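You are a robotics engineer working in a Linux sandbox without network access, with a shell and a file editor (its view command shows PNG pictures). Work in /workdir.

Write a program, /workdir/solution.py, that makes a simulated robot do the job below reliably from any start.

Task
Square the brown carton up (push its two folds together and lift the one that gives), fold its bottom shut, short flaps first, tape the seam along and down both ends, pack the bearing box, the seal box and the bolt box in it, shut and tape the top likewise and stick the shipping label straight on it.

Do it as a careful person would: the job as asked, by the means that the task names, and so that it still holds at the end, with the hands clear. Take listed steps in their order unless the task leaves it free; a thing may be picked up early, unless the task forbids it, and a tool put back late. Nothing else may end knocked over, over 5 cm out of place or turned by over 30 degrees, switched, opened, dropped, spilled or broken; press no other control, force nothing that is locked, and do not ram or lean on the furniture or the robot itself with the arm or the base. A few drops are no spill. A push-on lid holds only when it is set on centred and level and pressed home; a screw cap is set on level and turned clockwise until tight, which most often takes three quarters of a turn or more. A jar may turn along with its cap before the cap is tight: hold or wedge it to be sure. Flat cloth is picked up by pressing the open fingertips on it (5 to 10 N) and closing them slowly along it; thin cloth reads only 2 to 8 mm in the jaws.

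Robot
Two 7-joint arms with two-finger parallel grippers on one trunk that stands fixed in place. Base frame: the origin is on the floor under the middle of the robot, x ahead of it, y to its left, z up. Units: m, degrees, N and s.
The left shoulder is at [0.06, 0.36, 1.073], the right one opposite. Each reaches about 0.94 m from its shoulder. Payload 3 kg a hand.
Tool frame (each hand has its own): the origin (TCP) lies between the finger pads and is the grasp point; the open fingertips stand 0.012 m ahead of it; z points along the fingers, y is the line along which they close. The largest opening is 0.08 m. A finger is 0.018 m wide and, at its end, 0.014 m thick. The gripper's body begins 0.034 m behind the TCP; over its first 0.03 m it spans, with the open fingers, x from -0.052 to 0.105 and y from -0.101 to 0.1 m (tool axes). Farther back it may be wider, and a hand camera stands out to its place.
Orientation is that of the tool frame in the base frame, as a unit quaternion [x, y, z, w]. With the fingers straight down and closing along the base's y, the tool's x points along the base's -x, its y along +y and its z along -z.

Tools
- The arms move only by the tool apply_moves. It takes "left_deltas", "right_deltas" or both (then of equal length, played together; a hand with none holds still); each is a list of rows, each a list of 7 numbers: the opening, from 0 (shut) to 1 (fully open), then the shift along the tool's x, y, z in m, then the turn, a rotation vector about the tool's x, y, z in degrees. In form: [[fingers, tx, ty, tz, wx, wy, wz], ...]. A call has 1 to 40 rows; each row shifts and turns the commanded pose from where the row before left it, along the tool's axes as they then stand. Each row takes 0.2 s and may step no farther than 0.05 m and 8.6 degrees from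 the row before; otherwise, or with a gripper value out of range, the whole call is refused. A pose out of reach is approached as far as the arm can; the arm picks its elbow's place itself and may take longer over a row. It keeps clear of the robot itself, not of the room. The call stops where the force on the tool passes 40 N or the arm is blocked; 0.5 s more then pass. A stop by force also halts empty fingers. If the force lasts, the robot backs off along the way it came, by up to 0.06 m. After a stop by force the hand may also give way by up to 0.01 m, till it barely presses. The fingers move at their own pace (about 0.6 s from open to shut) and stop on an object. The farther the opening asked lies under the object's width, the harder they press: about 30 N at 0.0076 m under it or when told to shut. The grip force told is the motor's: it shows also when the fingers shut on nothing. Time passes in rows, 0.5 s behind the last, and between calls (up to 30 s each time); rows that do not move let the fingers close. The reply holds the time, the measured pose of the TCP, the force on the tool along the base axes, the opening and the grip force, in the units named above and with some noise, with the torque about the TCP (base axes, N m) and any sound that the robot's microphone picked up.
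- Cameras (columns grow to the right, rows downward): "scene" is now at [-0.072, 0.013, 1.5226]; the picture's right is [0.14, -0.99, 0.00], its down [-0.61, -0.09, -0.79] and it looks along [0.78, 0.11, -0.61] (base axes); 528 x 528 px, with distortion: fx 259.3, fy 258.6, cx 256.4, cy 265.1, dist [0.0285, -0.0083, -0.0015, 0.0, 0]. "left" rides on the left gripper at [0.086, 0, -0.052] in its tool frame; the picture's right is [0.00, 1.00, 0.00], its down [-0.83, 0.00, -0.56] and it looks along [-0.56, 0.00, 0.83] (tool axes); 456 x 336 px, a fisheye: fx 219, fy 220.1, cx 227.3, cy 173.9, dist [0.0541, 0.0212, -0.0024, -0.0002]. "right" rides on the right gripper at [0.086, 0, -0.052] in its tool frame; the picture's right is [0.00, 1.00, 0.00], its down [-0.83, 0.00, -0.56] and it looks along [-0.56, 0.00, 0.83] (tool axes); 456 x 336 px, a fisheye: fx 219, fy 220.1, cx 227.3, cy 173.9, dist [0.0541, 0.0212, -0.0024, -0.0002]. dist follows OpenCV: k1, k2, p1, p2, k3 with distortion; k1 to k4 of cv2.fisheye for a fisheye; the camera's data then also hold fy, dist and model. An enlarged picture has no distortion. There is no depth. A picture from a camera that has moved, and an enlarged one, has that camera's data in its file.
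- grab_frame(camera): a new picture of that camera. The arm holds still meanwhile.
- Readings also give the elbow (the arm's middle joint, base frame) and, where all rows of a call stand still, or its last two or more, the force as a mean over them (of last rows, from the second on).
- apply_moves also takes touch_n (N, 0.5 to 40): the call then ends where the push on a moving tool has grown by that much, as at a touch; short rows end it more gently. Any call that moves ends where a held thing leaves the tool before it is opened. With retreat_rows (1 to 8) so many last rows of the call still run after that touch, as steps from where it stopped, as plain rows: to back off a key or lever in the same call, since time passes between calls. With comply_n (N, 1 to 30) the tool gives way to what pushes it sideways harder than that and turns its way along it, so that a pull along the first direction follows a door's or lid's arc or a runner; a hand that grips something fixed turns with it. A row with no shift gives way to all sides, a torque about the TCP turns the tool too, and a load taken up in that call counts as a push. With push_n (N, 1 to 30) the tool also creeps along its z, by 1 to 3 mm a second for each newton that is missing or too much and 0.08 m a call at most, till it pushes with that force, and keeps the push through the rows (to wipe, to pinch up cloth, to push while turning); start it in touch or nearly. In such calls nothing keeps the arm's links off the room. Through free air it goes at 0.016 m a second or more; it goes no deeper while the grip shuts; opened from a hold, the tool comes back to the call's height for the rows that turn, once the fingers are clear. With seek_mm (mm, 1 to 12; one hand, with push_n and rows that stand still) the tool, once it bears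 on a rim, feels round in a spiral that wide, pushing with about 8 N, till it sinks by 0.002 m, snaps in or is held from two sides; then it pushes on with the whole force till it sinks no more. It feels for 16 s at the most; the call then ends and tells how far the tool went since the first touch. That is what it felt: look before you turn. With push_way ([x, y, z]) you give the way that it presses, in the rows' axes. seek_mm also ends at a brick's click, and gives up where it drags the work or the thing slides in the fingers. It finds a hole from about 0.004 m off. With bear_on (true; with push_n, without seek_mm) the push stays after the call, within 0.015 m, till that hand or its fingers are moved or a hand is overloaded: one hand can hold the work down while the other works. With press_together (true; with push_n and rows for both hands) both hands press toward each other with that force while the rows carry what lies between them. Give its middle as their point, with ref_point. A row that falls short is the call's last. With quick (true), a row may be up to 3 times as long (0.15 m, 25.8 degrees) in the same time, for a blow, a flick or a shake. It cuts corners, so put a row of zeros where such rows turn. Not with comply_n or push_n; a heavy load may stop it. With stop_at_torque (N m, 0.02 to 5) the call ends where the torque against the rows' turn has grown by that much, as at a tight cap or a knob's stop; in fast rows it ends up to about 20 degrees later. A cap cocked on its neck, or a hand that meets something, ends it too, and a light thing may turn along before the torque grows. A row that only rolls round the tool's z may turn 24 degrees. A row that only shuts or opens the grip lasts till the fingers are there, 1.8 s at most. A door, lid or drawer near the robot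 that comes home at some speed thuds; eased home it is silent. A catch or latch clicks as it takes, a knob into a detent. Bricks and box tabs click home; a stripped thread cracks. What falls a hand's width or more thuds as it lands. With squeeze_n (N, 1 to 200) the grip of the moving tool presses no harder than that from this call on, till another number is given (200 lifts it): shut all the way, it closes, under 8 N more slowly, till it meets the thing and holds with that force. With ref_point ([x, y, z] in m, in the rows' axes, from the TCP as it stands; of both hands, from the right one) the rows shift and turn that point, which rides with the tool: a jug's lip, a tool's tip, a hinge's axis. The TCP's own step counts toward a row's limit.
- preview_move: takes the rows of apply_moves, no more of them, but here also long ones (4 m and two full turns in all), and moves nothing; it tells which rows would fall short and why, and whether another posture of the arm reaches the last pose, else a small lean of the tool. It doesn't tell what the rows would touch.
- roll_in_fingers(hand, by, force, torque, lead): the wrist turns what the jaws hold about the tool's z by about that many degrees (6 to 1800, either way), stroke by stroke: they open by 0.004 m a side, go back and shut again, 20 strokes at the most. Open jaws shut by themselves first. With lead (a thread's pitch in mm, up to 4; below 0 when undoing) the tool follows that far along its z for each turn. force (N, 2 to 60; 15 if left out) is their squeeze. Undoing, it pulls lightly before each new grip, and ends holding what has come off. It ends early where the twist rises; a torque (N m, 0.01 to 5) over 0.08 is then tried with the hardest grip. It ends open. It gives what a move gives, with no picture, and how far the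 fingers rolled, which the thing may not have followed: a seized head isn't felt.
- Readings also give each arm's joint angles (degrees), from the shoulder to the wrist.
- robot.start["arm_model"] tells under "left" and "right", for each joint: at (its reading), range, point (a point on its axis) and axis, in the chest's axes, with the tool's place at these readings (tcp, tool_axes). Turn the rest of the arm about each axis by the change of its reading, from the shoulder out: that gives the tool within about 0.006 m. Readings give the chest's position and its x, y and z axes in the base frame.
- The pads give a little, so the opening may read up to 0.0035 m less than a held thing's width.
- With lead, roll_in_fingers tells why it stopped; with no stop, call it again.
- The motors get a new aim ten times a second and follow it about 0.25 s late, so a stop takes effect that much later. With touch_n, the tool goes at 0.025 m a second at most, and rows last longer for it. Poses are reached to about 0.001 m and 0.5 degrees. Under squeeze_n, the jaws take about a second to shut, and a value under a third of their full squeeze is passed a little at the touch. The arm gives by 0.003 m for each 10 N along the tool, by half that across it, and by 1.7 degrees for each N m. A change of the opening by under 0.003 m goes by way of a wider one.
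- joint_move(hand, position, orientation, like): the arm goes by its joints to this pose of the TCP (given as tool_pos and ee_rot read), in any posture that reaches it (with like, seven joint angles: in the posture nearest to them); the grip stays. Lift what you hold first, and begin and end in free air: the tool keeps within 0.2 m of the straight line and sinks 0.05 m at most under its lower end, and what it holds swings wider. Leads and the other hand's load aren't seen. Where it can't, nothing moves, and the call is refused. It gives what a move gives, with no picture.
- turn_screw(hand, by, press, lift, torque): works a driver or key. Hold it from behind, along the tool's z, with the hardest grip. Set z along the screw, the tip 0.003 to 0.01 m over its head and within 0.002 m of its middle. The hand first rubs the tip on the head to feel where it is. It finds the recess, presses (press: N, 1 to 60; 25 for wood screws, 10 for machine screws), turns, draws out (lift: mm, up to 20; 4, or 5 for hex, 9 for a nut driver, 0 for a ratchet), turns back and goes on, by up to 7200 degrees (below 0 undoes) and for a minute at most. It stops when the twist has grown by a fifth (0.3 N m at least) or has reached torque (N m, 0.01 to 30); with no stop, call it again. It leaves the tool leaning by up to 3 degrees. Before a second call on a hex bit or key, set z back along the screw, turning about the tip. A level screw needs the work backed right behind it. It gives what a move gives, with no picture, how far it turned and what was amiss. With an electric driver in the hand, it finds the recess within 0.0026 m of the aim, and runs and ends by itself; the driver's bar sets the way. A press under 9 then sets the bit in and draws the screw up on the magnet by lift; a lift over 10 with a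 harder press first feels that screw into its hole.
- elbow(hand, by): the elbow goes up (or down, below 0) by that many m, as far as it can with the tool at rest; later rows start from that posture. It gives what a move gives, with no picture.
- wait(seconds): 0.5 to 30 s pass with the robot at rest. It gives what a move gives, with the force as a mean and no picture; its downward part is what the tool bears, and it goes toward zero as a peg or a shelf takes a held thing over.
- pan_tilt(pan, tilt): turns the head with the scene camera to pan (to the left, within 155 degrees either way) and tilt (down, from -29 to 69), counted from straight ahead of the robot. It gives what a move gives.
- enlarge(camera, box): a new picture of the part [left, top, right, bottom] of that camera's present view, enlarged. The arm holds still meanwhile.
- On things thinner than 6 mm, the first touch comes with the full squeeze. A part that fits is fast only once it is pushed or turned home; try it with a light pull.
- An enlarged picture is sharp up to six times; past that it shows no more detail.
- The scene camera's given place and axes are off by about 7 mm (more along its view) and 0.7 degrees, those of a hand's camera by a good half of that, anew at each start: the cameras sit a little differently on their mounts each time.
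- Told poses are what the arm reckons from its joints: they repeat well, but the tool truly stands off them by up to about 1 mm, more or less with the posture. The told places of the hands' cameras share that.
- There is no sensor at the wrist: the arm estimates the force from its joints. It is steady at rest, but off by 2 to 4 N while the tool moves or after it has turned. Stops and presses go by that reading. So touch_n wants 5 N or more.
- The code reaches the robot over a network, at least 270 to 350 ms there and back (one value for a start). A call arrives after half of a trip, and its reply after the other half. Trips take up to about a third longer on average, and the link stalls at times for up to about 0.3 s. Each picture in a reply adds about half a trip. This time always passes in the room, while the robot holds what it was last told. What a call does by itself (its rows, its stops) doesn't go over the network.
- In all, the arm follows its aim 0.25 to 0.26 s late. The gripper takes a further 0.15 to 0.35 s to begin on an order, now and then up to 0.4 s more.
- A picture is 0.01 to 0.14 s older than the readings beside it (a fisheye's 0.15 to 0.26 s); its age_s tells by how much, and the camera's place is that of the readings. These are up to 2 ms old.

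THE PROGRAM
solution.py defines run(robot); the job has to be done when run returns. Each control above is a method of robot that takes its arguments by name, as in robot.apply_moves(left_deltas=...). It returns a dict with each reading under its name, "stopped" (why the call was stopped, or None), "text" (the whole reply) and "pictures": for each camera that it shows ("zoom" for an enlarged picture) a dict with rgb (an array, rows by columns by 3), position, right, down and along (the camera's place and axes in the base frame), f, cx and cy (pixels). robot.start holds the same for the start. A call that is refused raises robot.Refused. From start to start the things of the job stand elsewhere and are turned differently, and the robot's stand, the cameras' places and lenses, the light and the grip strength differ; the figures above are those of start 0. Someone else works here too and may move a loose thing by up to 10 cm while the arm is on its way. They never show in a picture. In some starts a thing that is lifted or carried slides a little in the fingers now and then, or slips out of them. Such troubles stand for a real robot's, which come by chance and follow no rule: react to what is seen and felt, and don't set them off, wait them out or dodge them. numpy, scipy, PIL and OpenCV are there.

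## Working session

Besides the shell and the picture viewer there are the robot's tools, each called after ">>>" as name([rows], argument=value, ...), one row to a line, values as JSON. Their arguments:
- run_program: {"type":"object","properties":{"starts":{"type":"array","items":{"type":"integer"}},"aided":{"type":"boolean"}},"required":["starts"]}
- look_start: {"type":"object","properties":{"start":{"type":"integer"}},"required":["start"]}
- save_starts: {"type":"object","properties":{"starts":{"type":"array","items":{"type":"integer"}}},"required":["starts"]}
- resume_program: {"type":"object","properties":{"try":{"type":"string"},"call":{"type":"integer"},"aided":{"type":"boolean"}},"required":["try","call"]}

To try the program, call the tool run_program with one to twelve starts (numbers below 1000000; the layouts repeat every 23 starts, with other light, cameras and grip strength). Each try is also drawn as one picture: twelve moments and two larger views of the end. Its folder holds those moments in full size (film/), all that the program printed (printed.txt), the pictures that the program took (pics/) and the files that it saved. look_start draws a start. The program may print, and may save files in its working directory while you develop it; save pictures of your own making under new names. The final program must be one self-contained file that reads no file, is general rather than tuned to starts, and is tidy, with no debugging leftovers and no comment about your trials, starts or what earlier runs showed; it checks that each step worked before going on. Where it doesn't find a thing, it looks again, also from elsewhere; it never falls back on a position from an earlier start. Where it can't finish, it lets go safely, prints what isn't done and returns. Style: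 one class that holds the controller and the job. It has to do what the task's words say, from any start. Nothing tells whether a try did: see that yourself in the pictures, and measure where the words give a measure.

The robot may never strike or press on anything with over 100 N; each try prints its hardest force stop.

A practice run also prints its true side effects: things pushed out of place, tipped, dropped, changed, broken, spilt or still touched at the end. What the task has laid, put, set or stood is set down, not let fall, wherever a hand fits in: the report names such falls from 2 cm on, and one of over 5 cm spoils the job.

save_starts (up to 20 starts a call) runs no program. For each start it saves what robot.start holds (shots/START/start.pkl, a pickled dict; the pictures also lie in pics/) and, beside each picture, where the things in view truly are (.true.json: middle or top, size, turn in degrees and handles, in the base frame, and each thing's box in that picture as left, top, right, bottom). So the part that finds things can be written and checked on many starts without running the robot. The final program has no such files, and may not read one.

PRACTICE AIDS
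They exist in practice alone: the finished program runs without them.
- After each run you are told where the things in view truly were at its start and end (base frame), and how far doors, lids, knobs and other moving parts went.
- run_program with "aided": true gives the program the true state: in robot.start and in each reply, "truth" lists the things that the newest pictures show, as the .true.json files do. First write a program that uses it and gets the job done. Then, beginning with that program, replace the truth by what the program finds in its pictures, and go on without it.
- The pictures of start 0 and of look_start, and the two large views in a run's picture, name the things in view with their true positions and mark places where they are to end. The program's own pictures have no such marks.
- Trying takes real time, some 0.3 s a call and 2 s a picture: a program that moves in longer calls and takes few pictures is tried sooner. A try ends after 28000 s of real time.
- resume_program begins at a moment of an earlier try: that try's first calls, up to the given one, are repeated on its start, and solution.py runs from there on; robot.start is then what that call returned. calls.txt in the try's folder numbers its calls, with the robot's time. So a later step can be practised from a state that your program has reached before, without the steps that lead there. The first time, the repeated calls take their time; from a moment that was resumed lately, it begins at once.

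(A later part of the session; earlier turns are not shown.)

```bash
cd /workdir && cat src/f_carton.py src/g_tape.py
```

```text
    # ------------------------------------------------------------------------ setting the carton up

    def carton_axes(self):
        """The middle of the carton's upper opening, and the directions across and along its seam."""
        return at_height(self.centre, self.rim), heading(self.bearing), heading(self.bearing + 90)

    def slide_flat_carton(self):
        """Slide the flat carton to the work spot under the fingertips, clear of the other things."""
        def pressing(centre, bearing, height):
            return [fingertips(at_height(centre + side * 0.085, height), leaning(side))
                    for side in (heading(bearing + 90), heading(bearing - 90))]

        for _ in range(4):
            self.find_flat_carton()
            centre, bearing = self.centre, self.bearing
            if np.linalg.norm(centre - WORK_SPOT) < 0.008 and abs(bearing) < 3:
                return
            self.begin("flat", *pressing(centre, bearing, 0))
            self.move_both(pressing(centre, bearing, TABLE + 0.025), jaws=0.6)
            self.move_both(pressing(centre, bearing, TABLE + 0.005), step=0.005)
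            self.move_both(*[pressing(centre + (WORK_SPOT - centre) * k, bearing * (1 - k), TABLE + 0.005)
                             for k in np.linspace(0, 1, 6)], step=0.008)
            self.move_both(pressing(WORK_SPOT, 0, TABLE + 0.02), step=0.01)
            self.centre, self.bearing = WORK_SPOT.copy(), 0.0
        raise RuntimeError("the flat carton does not slide to the work spot")

    def open_carton(self):
        """Push the two folds together, lift the one that gives, and bend the corners past square."""
        def pinch(angle, press=None):
            middle = self.centre - heading(self.bearing + 90) * np.interp(angle, [30, 120], [0, 0.026])
            return fold_pinch(middle, self.bearing, angle, press)

        self.begin("flat", *pinch(2, -0.008))
        self.move_both([shifted(pose, Z * 0.02) for pose in pinch(2, -0.008)], jaws=0.6)
        self.move_both(pinch(2, -0.008), pinch(2), step=0.004)
        self.move_both(*[pinch(angle) for angle in (*range(3, 12), *range(12, 133, 3))])
        self.call("wait", seconds=CREASE_TIME)
        self.move_both(*[pinch(angle) for angle in range(129, 86, -3)])
        side = heading(self.bearing + 90)
        self.move_both([shifted(pose, side * away + Z * 0.03) for pose, away in zip(pinch(87), (0.03, -0.03))],
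                       step=0.02)
        self.shear = 80.0

    def true_corners(self):
        """Draw the top of the lying carton sideways until its corners are right angles."""
        def on_top(shear, press):
            side = heading(self.bearing + 90)
            top = self.centre - side * (0.05 + WIDTH * cos(shear)) + Z * (TABLE + 2 * BOARD + WIDTH * sin(shear))
            return fingertips(top - Z * press, leaning(-side))

        for _ in range(4):
            self.find_lying_carton()
            if abs(self.shear - 90) < 3.5:
                return
            self.begin("flat", right=on_top(self.shear, 0))
            self.move(right=on_top(self.shear, -0.015), jaws=0.6)
            self.move(right=[on_top(shear, 0.004) for shear in np.linspace(self.shear, 90.5, 7)], step=0.005)
            self.move(right=on_top(90.5, -0.01), step=0.004)
            self.shear = 90.0
        raise RuntimeError("the carton's corners do not stay square")

    def tip(self, centre, across, half, pitches, clear, goal):
        """Clamp the carton between the hands, lift it to `clear`, tip it and set it down at `goal`."""
        start, end = pitches
        held = half - 0.005
        self.move_both(clamp(centre, across, held, start), step=0.008)
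        if (self.give("left") - self.give("right")) @ across < 0.004:
            raise RuntimeError("the carton is not between the hands")
        self.move_both(clamp(at_height(centre, clear), across, held, start),
                       *[clamp(at_height(centre + (goal - centre) * k, clear), unit(across + (Y - across) * k), held,
                               start + (end - start) * k) for k in np.linspace(0, 1, 14)],
                       clamp(goal + Z * 0.01, Y, held, end), step=0.02)
        self.move_both(clamp(goal, Y, held, end), step=0.004)
        self.move_both(clamp(goal, Y, half + 0.018, end), step=0.008)

    def stand_bottom_up(self):
        """Tip the lying carton onto its top flaps."""
        centre, across = at_height(self.centre, TABLE + BOARD + WIDTH / 2), heading(self.bearing + 90)
        half = LENGTH / 2 + BOARD
        self.begin("tip", *clamp(centre, across, half + 0.02, 35))
        self.move_both(clamp(centre, across, half + 0.02, 35), jaws=1.0)
        self.tip(centre, across, half, (35, -55), 0.90, at_height(WORK_SPOT, RIM_BOTTOM_UP - HEIGHT / 2))
        self.centre, self.bearing, self.folds = WORK_SPOT.copy(), 0.0, np.zeros(4)

    def turn_upright(self):
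        """Turn the carton over onto its taped bottom, by two quarter turns about its cross axis."""
        self.find_carton()
        half = WIDTH / 2 + BOARD
        centre = at_height(self.centre, RIM_BOTTOM_UP - HEIGHT / 2)
        spot, across = at_height(WORK_SPOT, centre[2]), heading(self.bearing)
        self.begin("turn", *clamp(centre, across, half + 0.03, 20))
        self.move_both(clamp(centre, across, half + 0.02, 20), jaws=0.8)
        self.move_both(*[clamp(centre + (spot - centre) * k + Z * min(0.008, 0.032 * k, 0.032 * (1 - k)),
                               heading(self.bearing + (90 - self.bearing) * k), half - 0.005, 20)
                         for k in np.linspace(0, 1, 9)], clamp(spot, Y, half + 0.018, 20), step=0.008)
        pitch = 20
        for clear, height in ((0.925, TABLE + BOARD + LENGTH / 2), (0.875, RIM_UPRIGHT - HEIGHT / 2 + 0.001)):
            self.move_both(*[clamp(spot, Y, half + 0.018, angle) for angle in np.linspace(pitch, -52, 12)])
            self.tip(spot, Y, half, (-52, 38), clear, at_height(spot, height))
            spot, pitch = at_height(spot, height), 38
        self.centre, self.bearing, self.rim, self.folds = WORK_SPOT.copy(), 90.0, RIM_UPRIGHT, np.zeros(4)

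    def turn_to(self, bearing, spot=WORK_SPOT):
        """Slide the standing carton round and onto a spot by one of its long flaps."""
        def holding(centre, angle, lift):
            edge, normal = flap_axes(-heading(angle), self.folds[0])
            hinge = centre - heading(angle) * WIDTH / 2 + Z * (self.rim + lift)
            return hinge + edge * (FLAP - 0.015) + normal * BOARD / 2, leaning(heading(angle - 90), 0, edge)

        for _ in range(4):
            self.find_carton()
            centre, start = self.centre, self.bearing
            if abs(start - bearing) < 5 and np.linalg.norm(centre - spot) < 0.012:
                return
            self.begin("slide", right=holding(centre, start, 0))
            grasp = holding(centre, start, 0)
            self.move(right=[shifted(grasp, -grasp[1][:, 2] * 0.05), grasp], step=0.025, jaws=0.6)
            self.grip("right", 0.0)
            self.move(right=[holding(centre + (spot - centre) * k, start + (bearing - start) * k, 0.001)
                             for k in np.linspace(0, 1, 16)], step=0.01)
            self.grip("right", 0.5)
            self.centre, self.bearing = spot.copy(), bearing
        raise RuntimeError("the carton does not slide round")

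    # ------------------------------------------------------------------------ flaps

    def fold_short_flaps(self):
        """Fold both short flaps in at once, so that the pushes cancel, and a little too far."""
        def pushing(fold, gap=0.0):
            radius = np.interp(fold, [60, 110], [0.05, 0.036])
            poses = []
            for side in (along, -along):
                up, outward = flap_axes(side, -40)
                poses.append(on_flap_face(top + side * LENGTH / 2 - Z * SHORT_FLAP_DROP, side, fold, radius,
                                          leaning(outward * sin(25) - across * cos(25), 0, up), gap))
            return poses

        self.turn_to(0.0)
        top, across, along = self.carton_axes()
        start = min(*self.folds[2:], 0)
        self.begin("short", *pushing(start, 0.025))
        self.move_both([shifted(pose, Z * 0.06 + side * 0.03) for pose, side in zip(pushing(start, 0.025), (along, -along))],
                       pushing(start, 0.025), jaws=0.0)
        self.move_both(*[pushing(fold) for fold in np.arange(120, start, -5)[::-1]])
        self.call("wait", seconds=CREASE_TIME)
        self.move_both(*[pushing(fold) for fold in range(110, 29, -10)], pushing(30, 0.02))
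        self.folds[2:] = 59

    def fold_long_flaps(self):
        """Fold the long flaps over the short ones, and end with the left hand holding both down.

        One hand always pins the carton, or the other would push it over the table.
        """
        def pushing(hand, fold, gap=0.0):
            side, offset = (across, 0.0) if hand == "left" else (-across, -0.045)
            hinge, lean = top + side * WIDTH / 2 + along * offset, np.interp(fold, [-25, 0, 20, 45], [47, 30, 30, 38])
            if fold < 48:
                return on_flap_edge(hinge, side, fold, lean, 0.003 - gap)
            radius = np.interp(fold, [48, 85], [0.066, 0.045])
            return on_flap_face(hinge, side, fold, radius, leaning(side, lean), gap)

        self.turn_to(TAPING_BEARING)
        top, across, along = self.carton_axes()
        near, far = self.folds[:2]
        hold = (top + across * 0.047 + Z * 0.011, leaning(across))
        self.begin("long", hold, pushing("right", near, 0.013))
        self.jaws.update(left=1.0, right=0.6)
        self.move(shifted(hold, Z * 0.05), pushing("right", near, 0.013))
        self.move(left=hold, step=0.01)
        folds = np.linspace(near, 92, 28)
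        self.move([shifted(hold, -Z * np.interp(fold, [0, 30], [0, 0.006])) for fold in folds],
                  [pushing("right", fold, np.interp(fold, [80, 92], [0, -0.005])) for fold in folds], step=0.005)
        self.move(left=[shifted(hold, Z * 0.1), pushing("left", far, 0.03), pushing("left", far, 0.011)])
        self.move(left=[pushing("left", fold) for fold in np.linspace(far, 92, 28)], step=0.005)
        self.move(left=[pushing("left", fold, 0.02) for fold in (80, 65, 50, 35)], step=0.02)
        both = self.holding_seam()
        self.move(left=[shifted(both, Z * 0.13 + across * 0.06 + along * 0.03), shifted(both, Z * 0.07 + across * 0.02)],
                  jaws=0.45)
        self.move(left=[shifted(both, Z * 0.03 + across * 0.005), both], step=0.006)
        self.move(right=shifted(self.aim["right"], Z * 0.06 - across * 0.05 - along * 0.02), step=0.02)
        self.folds = vec(90, 90, 90, 90)

    def holding_seam(self):
        """The left hand's pose with one finger on each long flap, where the tape comes last."""
        top, _, along = self.carton_axes()
        return fingertips(top + along * 0.08 + Z * (BOARD - 0.006), leaning(along, 20), HALF_FINGER)

    def spread_flaps(self):
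        """Bend the flaps outward, pair by pair, to make room for a hand."""
        def inside(fold, lift=0.0):
            return [fingertips(top + side * reach + flap_axes(side, fold)[0] * 0.055 + Z * lift,
                               leaning(side, 15), HALF_FINGER) for side in (outward, -outward)]

        for bearing, spot, reach, pair in ((0, WORK_SPOT, LENGTH / 2, [2, 3]), (90, PACKING_SPOT, WIDTH / 2, [0, 1])):
            self.turn_to(bearing, spot)
            top, outward = self.carton_axes()[0], heading(self.bearing + 90 - bearing)
            self.begin("spread", *inside(14))
            self.move_both(inside(14), jaws=0.8)
            self.move_both(*[inside(fold) for fold in np.linspace(14, -80, 16)], step=0.01)
            self.move_both(inside(-50), inside(-20, 0.02), step=0.015)
            self.folds[pair] = -40

    def raise_long_flaps(self):
        """Push both long flaps back from outside until they stand upright again."""
        def outside(reach):
            return [fingertips(top + side * reach + Z * 0.048, leaning(side, 15), -HALF_FINGER)
                    for side in (across, -across)]

        self.find_carton()
        top, across, _ = self.carton_axes()
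        self.begin("spread", *outside(0.145))
        self.move_both(outside(0.145), jaws=0.8)
        self.move_both(outside(0.075), outside(0.11), step=0.01)
        self.folds[:2] = 0

    # ------------------------------------------------------------------------ tape

    def gun_at(self, along, rise, lean):
        """The pose that has the gun's roller over the seam, `along` from its middle, `rise` over the rim."""
        top, across, seam = self.carton_axes()
        nose = rotation(across, lean) @ -Z
        gun_axes = np.column_stack([nose, np.cross(nose, across), -across])
        hold_point, hold_axes = self.gun_hold
        axes = gun_axes @ hold_axes.T
        return top + seam * along + Z * rise - gun_axes @ ROLLER - axes @ hold_point, axes

    def gun_way_up(self):
        """From just above the table to upright beside the carton, rolled first so that it cannot droop."""
        return [(WORK_SPOT + vec(x, y, z), self.gun_at(0, 0, lean)[1])
                for x, y, z, lean in ((0.04, -0.26, 1.03, -90), (0.06, -0.22, 1.08, -45), (0.08, -0.18, 1.08, 0))]

    def take_gun(self):
        point, bearing = self.find_gun()
        grasp = (point, leaning(heading(bearing + 180)))
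        self.gun_rest = self.gun_rest or grasp
        self.gun_hold = (np.zeros(3), leaning(-X).T)
        way = [shifted(grasp, Z * 0.22), grasp, shifted(grasp, Z * 0.1), *self.gun_way_up(),
               self.gun_at(-0.135, -0.045, 40), self.gun_at(-0.098, 0.012, -10), self.gun_at(0, 0.012, 0),
               self.gun_at(0.1, 0.012, -30), self.gun_at(0.12, -0.012, -60), self.gun_at(0.115, -0.055, -60)]
        self.swing_to("right", way[0], self.plan("right", way)[0])
        self.move(right=shifted(grasp, Z * 0.06), jaws=0.8)
        self.move(right=grasp, step=0.015)
        if not 0.018 < self.grip("right", 0.0) < 0.028:
            raise RuntimeError("the tape gun's handle is not in the hand")
        self.move(right=[shifted(grasp, Z * lift) for lift in (0.005, 0.02, 0.1)], step=0.01)
        self.move(right=self.gun_way_up(), step=0.02, turn=6)
        self.find_gun_in_hand()

    def put_gun_back(self):
        hold_point, hold_axes = self.gun_hold
        axes = self.gun_rest[1] @ leaning(-X).T @ hold_axes.T
        rest = (self.gun_rest[0] - axes @ hold_point, axes)
        self.move(right=[*self.gun_way_up()[1::-1], shifted(rest, Z * 0.1), shifted(rest, Z * 0.02)], step=0.02, turn=6)
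        self.move(right=shifted(rest, Z * 0.002), step=0.005)
        self.grip("right", 0.7)
        self.move(right=shifted(rest, Z * 0.2))
        self.gun_hold = None

    def roll_tape(self, *stations):
        """Lead the gun slowly through stations (along, rise, lean) and count the rips of the tape it pays out."""
        self.heard.clear()
        self.move(right=[self.gun_at(*station) for station in stations], step=0.002, turn=2)
        return self.heard.count("rip")

    def press_tape_on(self, station, inward):
        """Press the roller on bit by bit until the tape takes; gives the shift that keeps it pressed."""
        for depth in np.arange(-0.005, 0.0125, 0.0015):
            if self.roll_tape(vec(*station) + vec(*inward, 0) * depth):
                return vec(*inward, 0) * (depth + 0.002)
        raise RuntimeError("the tape does not take")

    def tape_seam(self):
        """Hold the long flaps shut and lay one strip up one end, along the seam and down the other.

        The roller is eased off at both corners, where it would catch on the flaps' edges.
        """
        both = self.aim["left"]
        self.find_carton("right")
        self.take_gun()
        top, across, along = self.carton_axes()
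        wall, lid = LENGTH / 2 + BOARD + ROLLER_RADIUS, BOARD + ROLLER_RADIUS
        self.move(right=[self.gun_at(-wall - 0.025, 0.03, 25), self.gun_at(-wall - 0.015, -0.04, 40)])
        shift = self.press_tape_on((-wall, -0.04, 40), (1, 0))
        rips = self.roll_tape(shift + (-wall, -0.04, 40), shift + (-wall, -0.004, 40))
        self.move(right=[self.gun_at(*shift + (-wall - 0.009, -0.002, 40)), self.gun_at(-wall - 0.003, lid, 20),
                         self.gun_at(-0.108, lid + 0.007, 0), self.gun_at(-0.098, lid + 0.007, -10)], step=0.005, turn=4)
        shift = self.press_tape_on((-0.098, lid, -10), (0, -1))
        rips += self.roll_tape(shift + (-0.098, lid, -10), shift + (-0.05, lid, -10), shift + (0, lid, 0))
        far = fingertips(top + across * 0.062 + Z * (BOARD - 0.009), leaning(across, 35), HALF_FINGER)
        self.move(left=[shifted(both, Z * 0.025 + along * 0.02), shifted(both, Z * 0.05 + along * 0.03 + across * 0.12),
                        shifted(far, across * 0.13 + Z * 0.1), shifted(far, across * 0.02 + Z * 0.03)])
        self.move(left=far, step=0.008, jaws=1.0)
        rips += self.roll_tape(shift + (0.02, lid, -15), shift + (0.098, lid, -30))
        self.move(right=[self.gun_at(*shift + (0.104, lid + 0.009, -35)), self.gun_at(wall + 0.006, lid, -50),
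                         self.gun_at(wall + 0.008, -0.003, -60)], step=0.005, turn=4)
        shift = self.press_tape_on((wall, -0.003, -60), (-1, 0))
        rips += self.roll_tape(shift + (wall, -0.003, -60), shift + (wall, -0.04, -60))
        for lean in range(-52, -29, 3):
            self.roll_tape(shift + (wall, -0.04, lean))
            if "snap" in self.heard:
                break
        self.move(right=[self.gun_at(wall + 0.04, -0.04, -40), self.gun_at(wall + 0.05, 0.03, -40),
                         self.gun_at(0.08, 0.1, -40)], step=0.02)
        self.move(left=shifted(far, across * 0.04 + Z * 0.06))
        self.put_gun_back()
        self.folds = vec(90, 90, 90, 90)
        print("rips", rips)
```

```bash
cd /workdir && cat src/h_pack.py src/i_label.py src/j_job.py
```

```text
    # ------------------------------------------------------------------------ packing

    def carton_solids(self):
        """The four walls of the open carton and the flaps on them."""
        top, across, along = self.carton_axes()
        solids = []
        for side, fold, reach, half in zip((-across, across, -along, along), self.folds,
                                           (WIDTH / 2, WIDTH / 2, LENGTH / 2, LENGTH / 2),
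                                           (LENGTH / 2, LENGTH / 2, WIDTH / 2, WIDTH / 2)):
            for angle, start, length in ((0, -HEIGHT, HEIGHT), (fold, 0, FLAP)):
                edge, normal = flap_axes(side, angle)
                solids.append((top + side * reach + edge * (start + length / 2) + normal * BOARD / 2,
                               np.column_stack([edge, normal, np.cross(edge, normal)]),
                               vec(length / 2, BOARD / 2, half)))
        return solids

    def obstacles(self, but=None):
        """The feeder with its label, the loose boxes and the carton, as solids."""
        centre, bearing = self.label
        return [block(centre + heading(bearing) * FEEDER_OFFSET, bearing, FEEDER_SIZE),
                (centre, rotation(Z, bearing), vec(LABEL_LENGTH / 2, LABEL_WIDTH / 2, 0.001)), *self.carton_solids(),
                *[block(*place, BOXES[name]) for name, place in self.boxes.items() if name != but]]

    def packing_options(self, name):
        """Pairs of a grasp and a placing pose, tilted so that the hand fits between the spread flaps."""
        centre, bearing = self.boxes[name]
        length, width, height = BOXES[name]
        top, across, _ = self.carton_axes()
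        grip_height = min(height + 0.001, 0.028)
        pile = at_height(top + across * PILE_OFFSET, TABLE + BOARD + sum(BOXES[other][2] for other in self.packed))
        flaps = self.carton_solids()[:4]
        obstacles, options = self.obstacles(but=name), []
        for tilt, offset in itertools.product((26, 16, 8), (0.12, 0, -0.12, -0.24)):
            place = (pile + across * offset * length + Z * grip_height, leaning(across, -tilt))
            inside = min(clearance(hand_blocks(shifted(place, Z * lift), width), flaps) for lift in (0, 0.02, 0.05))
            for turn in range(0, 360, 90 if length == width else 180) if inside > -0.003 else ():
                azimuth = (bearing + turn + 60) % 360 - 60
                grasp = (at_height(centre + heading(azimuth) * offset * length, TABLE + grip_height),
                         leaning(heading(azimuth), -tilt))
                room = min(clearance(hand_blocks(shifted(grasp, Z * lift), width + 0.02), obstacles)
                           for lift in (0, 0.04, 0.08))
                if room > 0.004 and self.stretch("left", grasp) < FULL_STRETCH:
                    merit = min(room, inside, 0.012) - abs(offset) * 0.02 - abs(azimuth - 90) * 2e-5
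                    options.append((merit, self.carrying_way(grasp, place, azimuth, tilt)))
        return [way for _, way in sorted(options, key=lambda option: -option[0])]

    def carrying_way(self, grasp, place, azimuth, tilt):
        """From a grasp over the flaps to the placing pose, turning the way that the wrist can."""
        start, goal = (at_height(pose[0], self.rim + 0.135) for pose in (grasp, place))
        over = [(start + (goal - start) * k, leaning(heading(azimuth + (self.bearing - azimuth) * k), -tilt))
                for k in np.linspace(0, 1, 5)]
        return [grasp, *over, place]

    def drag_options(self, name):
        """Straight drags of a box under the fingertips, those that end nearest the picking spot first."""
        def pressing(point):
            away = unit(at_height(point - self.models["left"]["point"][0], 0))
            for lean in range(0, 42, 2):
                pose = fingertips(at_height(point, TABLE + BOXES[name][2]), leaning(away, -lean), -HALF_FINGER)
                if self.stretch("left", shifted(pose, -Z * 0.003)) < FULL_STRETCH:
                    return pose
            return None

        centre, bearing = self.boxes[name]
        obstacles = self.obstacles(but=name)
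        goals = [centre + heading(angle) * distance
                 for angle in range(0, 360, 12) for distance in (0.03, 0.055, 0.08, 0.11)]
        for goal in sorted(goals, key=lambda goal: np.linalg.norm(at_height(goal, 0) - PICKING_SPOT)):
            points = np.linspace(centre, goal, 6)
            if clearance([block(point, bearing, BOXES[name]) for point in points[1:]], obstacles) < 0.008:
                continue
            for offset in (0, 0.18, -0.18):
                way = [pressing(point + heading(bearing) * BOXES[name][0] * offset) for point in points]
                if all(way) and all(clearance(hand_blocks(pose, 0.02), obstacles) > 0.002 for pose in way):
                    yield way
                    break

    def drag_box(self, name):
        """Draw a box that cannot be gripped where it stands toward the picking spot."""
        for way in itertools.islice(self.drag_options(name), 6):
            hover = shifted(way[0], Z * 0.16)
            posture, margin = self.plan("left", [hover, *way, shifted(way[-1], Z * 0.16)], self.obstacles())
            if margin > 0:
                self.swing_to("left", hover, posture)
                self.move(left=shifted(way[0], Z * 0.012), jaws=0.25)
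                self.move(left=[shifted(pose, -Z * 0.002) for pose in way], step=0.005)
                self.move(left=shifted(way[-1], Z * 0.01), step=0.004)
                self.move(left=shifted(way[-1], Z * 0.16))
                self.boxes[name] = (way[-1][0], self.boxes[name][1])
                return
        raise RuntimeError(f"there is no way to reach the {name}")

    def pack_box(self, name):
        """Put a box on the pile in the middle of the carton."""
        width = BOXES[name][1]
        self.find_carton()
        self.stand_aside("right")
        for _ in range(6):
            self.find_box(name)
            for grasp, *carry, place in self.packing_options(name)[:8]:
                posture, margin = self.plan("left", [carry[0], grasp, *carry, place], self.obstacles())
                if margin > 5:
                    break
            else:
                self.drag_box(name)
                continue
            self.swing_to("left", carry[0], posture)
            self.move(left=shifted(grasp, Z * 0.04), jaws=min(1.0, (width + 0.02) / SPAN))
            self.move(left=grasp, step=0.01)
            if abs(self.grip("left", 0.0) - width) > 0.005:
                raise RuntimeError(f"the {name} is not in the hand")
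            self.move(left=shifted(grasp, Z * 0.02), step=0.01)
            self.move(left=carry)
            self.move(left=shifted(place, Z * 0.012), step=0.015)
            self.move(left=place, step=0.003)
            self.grip("left", (width + 0.012) / SPAN)
            self.move(left=carry[-1], step=0.02)
            self.packed.append(name)
            del self.boxes[name]
            return
        raise RuntimeError(f"the {name} cannot be gripped")

    # ------------------------------------------------------------------------ label

    def label_at(self, far_end, bearing, slope, bend=45):
        """The pose that holds the label by its first strip, bent up by `bend`, the others rising at `slope`."""
        ahead = heading(bearing)
        fold = far_end + (Z * sin(slope) - ahead * cos(slope)) * 2 * STRIP
        pinch = fold + (Z * sin(bend) - ahead * cos(bend)) * (STRIP - PINCH_DEPTH)
        label_axes = rotation(Z, bearing) @ rotation(Y, 45)
        hold_point, hold_axes = self.label_hold
        axes = label_axes @ hold_axes.T
        return pinch - axes @ hold_point, axes

    def label_spot(self):
        """Where the label's far end belongs on the carton, and the label's bearing there."""
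        top, across, along = self.carton_axes()
        return top + across * LABEL_OFFSET - along * LABEL_LENGTH / 2 + Z * BOARD, self.bearing - 90

    def take_label(self):
        """Lift the label's overhanging end on one finger, pinch it and peel the label off its feeder."""
        self.find_label()
        centre, bearing = self.label
        end, (goal, goal_bearing) = centre + heading(bearing) * LABEL_LENGTH / 2, self.label_spot()
        options = []
        for side in (Y, -Y):
            self.label_hold = (Z * TIP, leaning(side, 0, -X).T)
            before = shifted(self.label_at(end, bearing, 0, 0), -heading(bearing) * 0.04)
            way = [shifted(before, Z * 0.15), before, self.label_at(end, bearing, 0, 0),
                   self.label_at(end, bearing, 45), self.label_at(at_height(end, self.rim + 0.06), bearing, 45),
                   self.label_at(goal + Z * 0.05, goal_bearing, 50), self.label_at(goal, goal_bearing, 0)]
            options.append((*self.plan("left", way, self.obstacles()), self.label_hold, way))
        posture, _, self.label_hold, way = max(options, key=lambda option: option[1])
        self.swing_to("left", way[0], posture)
        self.move(left=way[1], jaws=0.3, step=0.025)
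        self.move(left=way[2], step=0.01)
        self.move(left=[self.label_at(end, bearing, 0, bend) for bend in (15, 30, 45)], step=0.003)
        self.grip("left", 0.0)
        self.move(left=[self.label_at(end, bearing, slope) for slope in range(5, 46, 5)], step=0.004)
        self.move(left=way[4:6], step=0.015, turn=4)

    def stick_label(self):
        """Lay the label down from its far end, let go of it while the other hand holds it, and press it on."""
        def pressing(distance, height):
            return fingertips(goal - heading(bearing) * distance + Z * height, leaning(heading(bearing - 10), 27),
                              HALF_FINGER)

        self.find_carton()
        self.stand_aside("right")
        self.take_label()
        self.find_label_in_hand()
        goal, bearing = self.label_spot()
        self.move(left=self.label_at(goal + Z * 0.008, bearing, 52), step=0.01)
        self.move(left=[self.label_at(goal, bearing, slope) for slope in np.linspace(52, 0, 14)], step=0.003)
        self.peek("laid")
        self.move(right=[shifted(pressing(-0.02, 0.12), -Y * 0.05), pressing(0.0, 0.04)], jaws=0.3)
        self.move(right=[pressing(0.025, 0.008), pressing(0.025, -0.004)], step=0.004)
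        held = self.aim["left"]
        self.grip("left", 0.08)
        self.peek("opened")
        self.move(left=shifted(held, -held[1][:, 2] * 0.025), step=0.003)
        self.peek("off")
        self.move(left=shifted(held, Z * 0.15 - heading(bearing) * 0.1))
        self.park("left")
        for strips in (1.5, 2.3, 2.8):
            self.move(right=[shifted(self.aim["right"], Z * 0.012), pressing(strips * STRIP, 0.008),
                             pressing(strips * STRIP, -0.004)], step=0.003)
        self.move(right=shifted(self.aim["right"], Z * 0.02), step=0.005)
        self.find_carton()
        self.peek("end")

    # ------------------------------------------------------------------------ the job

    def steps(self):
        return [
            ("bringing the carton to the work spot", self.slide_flat_carton),
            ("opening the carton", self.open_carton),
            ("squaring its corners", self.true_corners),
            ("standing it bottom up", self.stand_bottom_up),
            ("folding the short bottom flaps", self.fold_short_flaps),
            ("folding the long bottom flaps", self.fold_long_flaps),
            ("taping the bottom", self.tape_seam),
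            ("turning the carton upright", self.turn_upright),
            ("spreading the top flaps", self.spread_flaps),
            *[(f"packing the {name}", lambda name=name: self.pack_box(name)) for name in BOXES],
            ("raising the top flaps", self.raise_long_flaps),
            ("folding the short top flaps", self.fold_short_flaps),
            ("folding the long top flaps", self.fold_long_flaps),
            ("taping the top", self.tape_seam),
            ("sticking the label on", self.stick_label),
        ]
```

```bash
cd /workdir && cat src/z_dev.py build.py dry.sh res.sh lg.sh sub.py; ls dev exp runs | head -150 | tr '\n' ' '
```

```text
# ============================================================================ development only
import pickle, base64, time, os
np.set_printoptions(precision=4, suppress=True, linewidth=170)
_LOG = []
def log(*a):
    _LOG.append(' '.join(str(x) for x in a))
    with open('log.txt', 'a') as f: f.write(_LOG[-1] + '\n')
SKIP = ('robot', 'state', 'models', 'dry', 'before', 'truth', 'fresh')
class Dev(CartonJob):
    def __init__(s, robot):
        super().__init__(robot); s.dry = hasattr(type(robot), 'report'); s.truth = {}; s.fresh = {}; s.npic = 0; s.take(robot.start)
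    def take(s, r):
        tr = r.get('truth')
        if tr:
            for t in (tr['things'] if isinstance(tr, dict) else tr): s.truth[t['name']] = t; s.fresh[t['name']] = t
    def call(s, control, **kw):
        r = super().call(control, **kw); s.take(r)
        extra = [l for l in r['text'].split('\n') if l and not l.startswith(('t:', 'left_', 'right_', 'chest', 'head ', 'stops so far', 'left joints', 'right joints'))]
        if control in ('apply_moves', 'joint_move', 'elbow') and extra: log('      TEXT', extra)
        return r
    def where(s):
        import sys
        f = sys._getframe(2)
        while f.f_code.co_name in ('move', 'where2', 'move_both', 'begin', 'swing_to', 'grip', 'roll_tape'): f = f.f_back
        return f'{f.f_code.co_name[:14]}:{f.f_lineno}'
    def where2(s): return s.where()
    def line(s, hands):
        tag = s.where()
        if s.dry:
            t = s.robot.st; hh = clearance(*[hand_blocks(s.aim[h], s.jaws[h] * SPAN) for h in HANDS]); bad = min(t['lm'], t['rm']) < 20 or t['gap'] < .015 or min(t['lq4'], t['rq4']) < 48 or t['err'] > .001 or t['ely'] > .45
            o = s.robot.report(f'{tag:20s}'); return log(o, f'hh {hh*1000:.0f}') if bad else None
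        L = s.state
        log(f'  {tag:20s} t{L["t"]:.0f}', *[f"| {h[0]} {np.round(np.array(L[h+'_tool_pos'])*1000).astype(int)} e{np.round(s.give(h)*1000,1)} F{np.round(L[h+'_force']).astype(int)} o{L[h+'_opening']*1000:.0f}" for h in hands], s.flaps() if VERBOSE else '')
    def flaps(s):
        g = lambda n: s.truth.get('brown carton ' + n, {}).get('now')
        k = 'bottom' if s.rim > 0.9 else 'top'
        return f"w{g('left wall')} {[g(f'{w} {k} flap') for w in ('front', 'back', 'left', 'right')]}".replace(' ', '')
    def move(s, left=None, right=None, **kw):
        s.before = dict(s.aim)
        if left and right or (left or right) and not s.parked:
            ways = {h: [s.aim[h]] + (w if isinstance(w, list) else [w]) if w else None for h, w in zip(HANDS, (left, right))}
            n = max(len(w) for w in ways.values() if w); ways = {h: w or [s.aim[h]] * n for h, w in ways.items()}
            hh = min(clearance(hand_blocks(a, s.jaws['left'] * SPAN), hand_blocks(b, s.jaws['right'] * SPAN)) for i in range(n - 1) for a, b in zip(*[interpolate(ways[h][i], ways[h][i + 1], 4) for h in HANDS])) if s.dry else 1
            if hh < 0.025: log(f'      HANDS {s.where2()} {hh*1000:.0f}')
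        try: super().move(left, right, **kw)
        finally: s.line([h for h, w in zip(HANDS, (left, right)) if w])
    def grip(s, hand, jaws, **kw):
        o = super().grip(hand, jaws, **kw); s.line([hand]); return o
    def swing_to(s, hand, pose, posture):
        if posture is None: posture = s.state[hand + '_joint angles']
        super().swing_to(hand, pose, posture)
        if s.dry: s.robot.reset()
        elif s.where()[:4] != 'park': log(f'  {s.where():20s} jm {hand}', np.round(s.state[hand + '_joint angles']).astype(int))
    def plan(s, hand, way, *a):
        t = time.time(); q, m = super().plan(hand, way, *a); len(way) > 1 and log('    plan', hand, None if q is None else np.round(q).astype(int), f'margin {m:.0f} cpu {time.time()-t:.1f}'); return q, m
    def shoot(s, tag, *cams):
        if s.dry: return
        s.fresh = {}; pics = {}
        for c in cams: pics[c] = s.call('grab_frame', camera=c)['pictures'][c]
        if SAVE:
            pickle.dump(dict(pics=pics, truth=dict(s.fresh), state={k: v for k, v in s.state.items() if k not in ('pictures', 'truth')}, job={k: getattr(s, k) for k in ('centre', 'bearing', 'rim', 'shear', 'folds', 'jaws')}), open(f'see_{s.npic:03d}_{tag}.pkl', 'wb')); s.npic += 1
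    def hinges(s, *walls):
        return [(w, e, vec(*t['pivot']), vec(*t['axis'])) for w in walls for e in ('top', 'bottom') for t in [s.fresh.get(f'brown carton {w} {e} flap')] if t]
    def true_lying(s, shear):
        H = s.hinges('front', 'back'); out = []
        s.bearing = float(np.mean([wrap(math.degrees(math.atan2(a[1], a[0])) - 90, 180) for _, _, _, a in H]))
        for w, e, p, a in H: out.append(p + heading(s.bearing) * (0.051 if e == 'bottom' else -0.051) + (heading(s.bearing + 90) * WIDTH * cos(shear) if w == 'back' else 0))
        return at_height(np.mean(out, axis=0), 0)
    def find_flat_carton(s):
        s.park(); s.shoot('flat', *HANDS)
        if s.dry: return
        s.centre = s.true_lying(0) - heading(s.bearing + 90) * 0.075; log('    flat', s.centre, s.bearing)
    def find_lying_carton(s):
        s.park(); s.shoot('lying', *HANDS)
        if s.dry: return
        s.shear = s.fresh['brown carton left wall']['now'] if 'brown carton left wall' in s.fresh else 180 - s.fresh['brown carton back wall']['now']
        s.centre = s.true_lying(s.shear); log('    lying', s.centre, s.bearing, s.shear, [(w, e, p) for w, e, p, a in s.hinges('front', 'back')])
    def find_carton(s, *hands):
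        s.park(*hands); s.shoot('stand', *(hands or HANDS))
        if s.dry: return
        H = s.hinges('front', 'back') or s.hinges('left', 'right')
        s.bearing = float(np.mean([wrap(math.degrees(math.atan2(a[1], a[0])) - (90 if w in ('front', 'back') else 0) - 45, 180) + 45 for w, _, _, a in H]))
        out = []; flip = False
        for w, e, p, a in H:
            d = heading(s.bearing) * WIDTH / 2 if w in ('front', 'back') else heading(s.bearing + 90) * LENGTH / 2
            g = np.sign(d @ (s.centre - p)); out.append(p + d * g)
            if w in ('front', 'back'): flip = (g > 0) != (w == 'front')
        s.centre = at_height(np.mean(out, axis=0), 0)
        k = 'bottom' if s.rim > 0.9 else 'top'; f = [s.truth.get(f'brown carton {w} {k} flap', {}).get('now', 0) for w in ('front', 'back', 'left', 'right')]
        if flip: f[:2] = f[1], f[0]
        s.folds = vec(*f); log('    stand', s.centre, s.bearing, 'z', vec(*[p[2] for _, _, p, _ in H]), 'shear', s.truth['brown carton left wall']['now'], 'folds', s.folds)
    def look_at(s, hand, point, side, tag, height=0.3):
        pose = (at_height(point + side * 0.02, TABLE + height), leaning(side, -12))
        q, m = s.plan(hand, [pose]); s.swing_to(hand, pose, q); s.shoot(tag, hand)
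    def find_gun(s):
        s.look_at('right', vec(0.72, -0.36, 0), -X, 'gun')
        if s.dry: return vec(0.724, -0.379, 0.769), 10
        g = s.truth['blue tape gun']; log('    gun', g['handles'], g['yaw'], g['tilt']); return vec(*g['handles'][0]) + heading(g['yaw']) * 0.06, g['yaw']
    def find_gun_in_hand(s):
        s.shoot('held', 'right')
        if not s.dry:
            g = s.truth['blue tape gun']; p, R = s.measured('right'); log('    gun in hand: handle', R.T @ (g['handles'][0] - p), 'centre', R.T @ (g['centre'] - p))
    def find_box(s, name):
        s.look_at('left', vec(0.72, 0.27, 0), -X, 'boxes', 0.33)
        if s.dry:
            s.label = (vec(.815, .335, .815), 0)
            for n, p in zip(BOXES, ((.65, .34), (.66, .24), (.91, .175))):
                if n not in s.packed: s.boxes.setdefault(n, (vec(*p, 0), 87))
            return
        T = s.truth; s.label = (vec(*T['shipping label']['centre']), T['shipping label']['yaw'] + 90)
        s.boxes = {n: (at_height(T[n]['centre'], 0), T[n]['yaw']) for n in BOXES if n not in s.packed}
        log('    boxes', {n[:4]: (T[n]['centre'], T[n]['yaw'], T[n]['tilt']) for n in BOXES}, 'feeder', T['label feeder']['centre'])
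    def find_label(s):
        s.find_box(None)
    def find_label_in_hand(s):
        s.shoot('label', 'right'); s.peek('hang')
    def peek(s, tag):
        if s.dry: return
        from_ = s.call('grab_frame', camera='scene')['pictures']['scene']; d = s.carton_axes()[0] + Z * 0.03 - from_['position']
        u, v = from_['cx'] + from_['f'] * (d @ from_['right']) / (d @ from_['along']), from_['cy'] + from_['f'] * (d @ from_['down']) / (d @ from_['along'])
        z = s.call('enlarge', camera='scene', box=[int(u - 50), int(v - 50), int(u + 50), int(v + 50)])['pictures']['zoom']
        cv2.imwrite(f'peek_{s.state["t"]:06.1f}_{tag}.png', z['rgb'][..., ::-1]); L = s.truth['shipping label']; log('    PEEK', tag, L['centre'], L['yaw'], L['tilt'], L['foot_top_z'], 'spot', s.label_spot())
def run(robot):
    job = Dev(robot)
    if STATE: job.__dict__.update({k: v for k, v in pickle.loads(base64.b64decode(STATE)).items() if k not in SKIP})
    for i, (name, step) in enumerate(job.steps()):
        if i < FIRST or i > LAST: continue
        log(f'== {i} {name} t={job.state["t"]}')
        pickle.dump({k: v for k, v in job.__dict__.items() if k not in SKIP}, open(f'state_{i}_{job.state["t"]}.pkl', 'wb'))
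        try: (EXPERIMENT.get(i) or (lambda j: step()))(job)
        except RuntimeError as e: log('FAILED', e, {h: np.round(job.state[h + '_joint angles']).astype(int) for h in HANDS}); job.shoot('fail', 'scene', *HANDS); return
    log(f'== {i + 1 if LAST >= i else LAST + 1} end t={job.state["t"]}')
    pickle.dump({k: v for k, v in job.__dict__.items() if k not in SKIP}, open(f'state_{min(i, LAST) + 1}_{job.state["t"]}.pkl', 'wb'))
EXPERIMENT = {}
#!/usr/bin/env python3
"""build.py [--from TRY STEP] [--to STEP] [--exp file] [--dev file] [--final] [--nosave] [--quiet]: puts src/ together as solution.py"""
import sys, glob, base64, re, py_compile
a=sys.argv[1:]; opt=lambda k,n=1:a[a.index(k)+1:a.index(k)+1+n] if k in a else None
src=''.join(open(f).read() for f in sorted(glob.glob('/workdir/src/[a-j]_*.py')))
if '--final' in a: src+=open('/workdir/src/k_run.py').read()
else:
    state,first='',0
    if opt('--from',2):
        t,first=opt('--from',2); d=glob.glob(f'/workdir/runs/{int(t):03d}_*')[0]; f=glob.glob(f'{d}/state_{first}_*.pkl')[0]
        state=base64.b64encode(open(f,'rb').read()).decode(); tt=float(f.split('_')[-1][:-4])
        calls=[l.split() for l in open(d+'/calls.txt') if re.match(r'\s*\d+ ',l)]
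        n=min(calls,key=lambda c:abs(float(c[1])-tt)); print('resume',d.split('/')[-1],'call',n)
    if opt('--first'): first=opt('--first')[0]
    src+=open('/workdir/src/'+(opt('--dev') or ['z_dev.py'])[0]).read()
    src+=f"STATE={state!r}\nFIRST,LAST={first},{(opt('--to') or [99])[0]}\nSAVE={'--nosave' not in a}\nVERBOSE={'--quiet' not in a}\n"
    if opt('--exp'): src+=open(opt('--exp')[0]).read()
open('/workdir/solution.py','w').write(src); py_compile.compile('/workdir/solution.py',doraise=True)
#!/bin/bash
cd /tmp; rm -f log.txt; python3 - "$@" <<'P'
import sys,runpy; sys.path.insert(0,'/workdir/dev'); import dry, numpy as np
G=runpy.run_path('/workdir/solution.py'); Dev=G['Dev']; G=Dev.move.__globals__; r=dry.Dry()
Dev.give=lambda s,h:np.array([0,.01 if h=='left' else -.01,0])
def pto(s,st,inw): s.roll_tape(np.array(st)+np.array([*inw,0])*0.005); return np.array([*inw,0])*0.005
Dev.press_tape_on=pto
op=Dev.pack_box
def pack(s,n): r.held=G['BOXES'][n][1]; op(s,n); r.held=.022
Dev.pack_box=pack
try: G['run'](r)
finally: print(open('log.txt').read())
P
#!/bin/bash
# res.sh N [pattern]: short account of the last N runs
for d in $(ls -d /workdir/runs/*/ | sort -V | tail -${1:-1}); do echo "#### $d"; grep -E "${2:-FAIL|TEXT|PEEK end|== 17}" $d/log.txt | grep -v -E "heard: (rip|snap)(, rip)*'\]" | cut -c1-${3:-200} | head -${4:-12}; grep -E "^==" $d/log.txt | tail -1; head -8 $d/printed.txt | tr '\n' ';' | cut -c1-400; echo; done
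#!/bin/bash
cd $(/workdir/last.sh $2); cat log.txt | cut -c1-${1:-220}; tail -5 printed.txt | grep -i -B3 -A3 error
def sub(f,a,b,n=1):
    t=open('/workdir/src/'+f).read(); assert t.count(a)>=1,(f,a); open('/workdir/src/'+f,'w').write(t.replace(a,b) if n==0 else t.replace(a,b,n))
def between(f,a,b,new):
    """replace from a up to (not including) b; b=None: to the end"""
    t=open('/workdir/src/'+f).read(); i=t.index(a); j=len(t) if b is None else t.index(b,i+1); open('/workdir/src/'+f,'w').write(t[:i]+new+t[j:])
dev: box.py dry.py e1.py e10.py e11.py e12.py e13.py e14.py e15.py e16.py e17.py e18.py e19.py e2.py e20.py e21.py e22.py e23.py e24.py e25.py e26.py e27.py e3.py e4.py e5.py e6.py e7.py e8.py e9.py gun.py kin.py layouts.py legs.py lib.py p1.py p2.py p3.py p4.py p5.py p6.py p7.py p8.py pair.py plan.py sq.py sq2.py viz.py  exp: x1.py x2.py x3.py x4.py x5.py  runs: 002_start0 004_start8 005_start8 006_start8 007_start8 008_start8 009_start8 010_start8 011_start8 012_start8 013_start8 014_start8 015_start8 016_start9 017_start9 018_start9 019_start9 020_start9 021_start9 022_start9 023_start9 024_start9 025_start9 026_start9 027_start9 028_start9 029_start9 030_start9 031_start9 032_start9 033_start9 034_start9 035_start9 036_start9 037_start9 038_start9 039_start9 040_start9 041_start9 042_start9 043_start9 044_start9 045_start9 046_start9 047_start9 048_start9 049_start9 050_start9 051_start9 052_start9 053_start9 054_start9 055_start9 056_start9 057_start9 058_start0 058_start1 058_start2 058_start3 
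```

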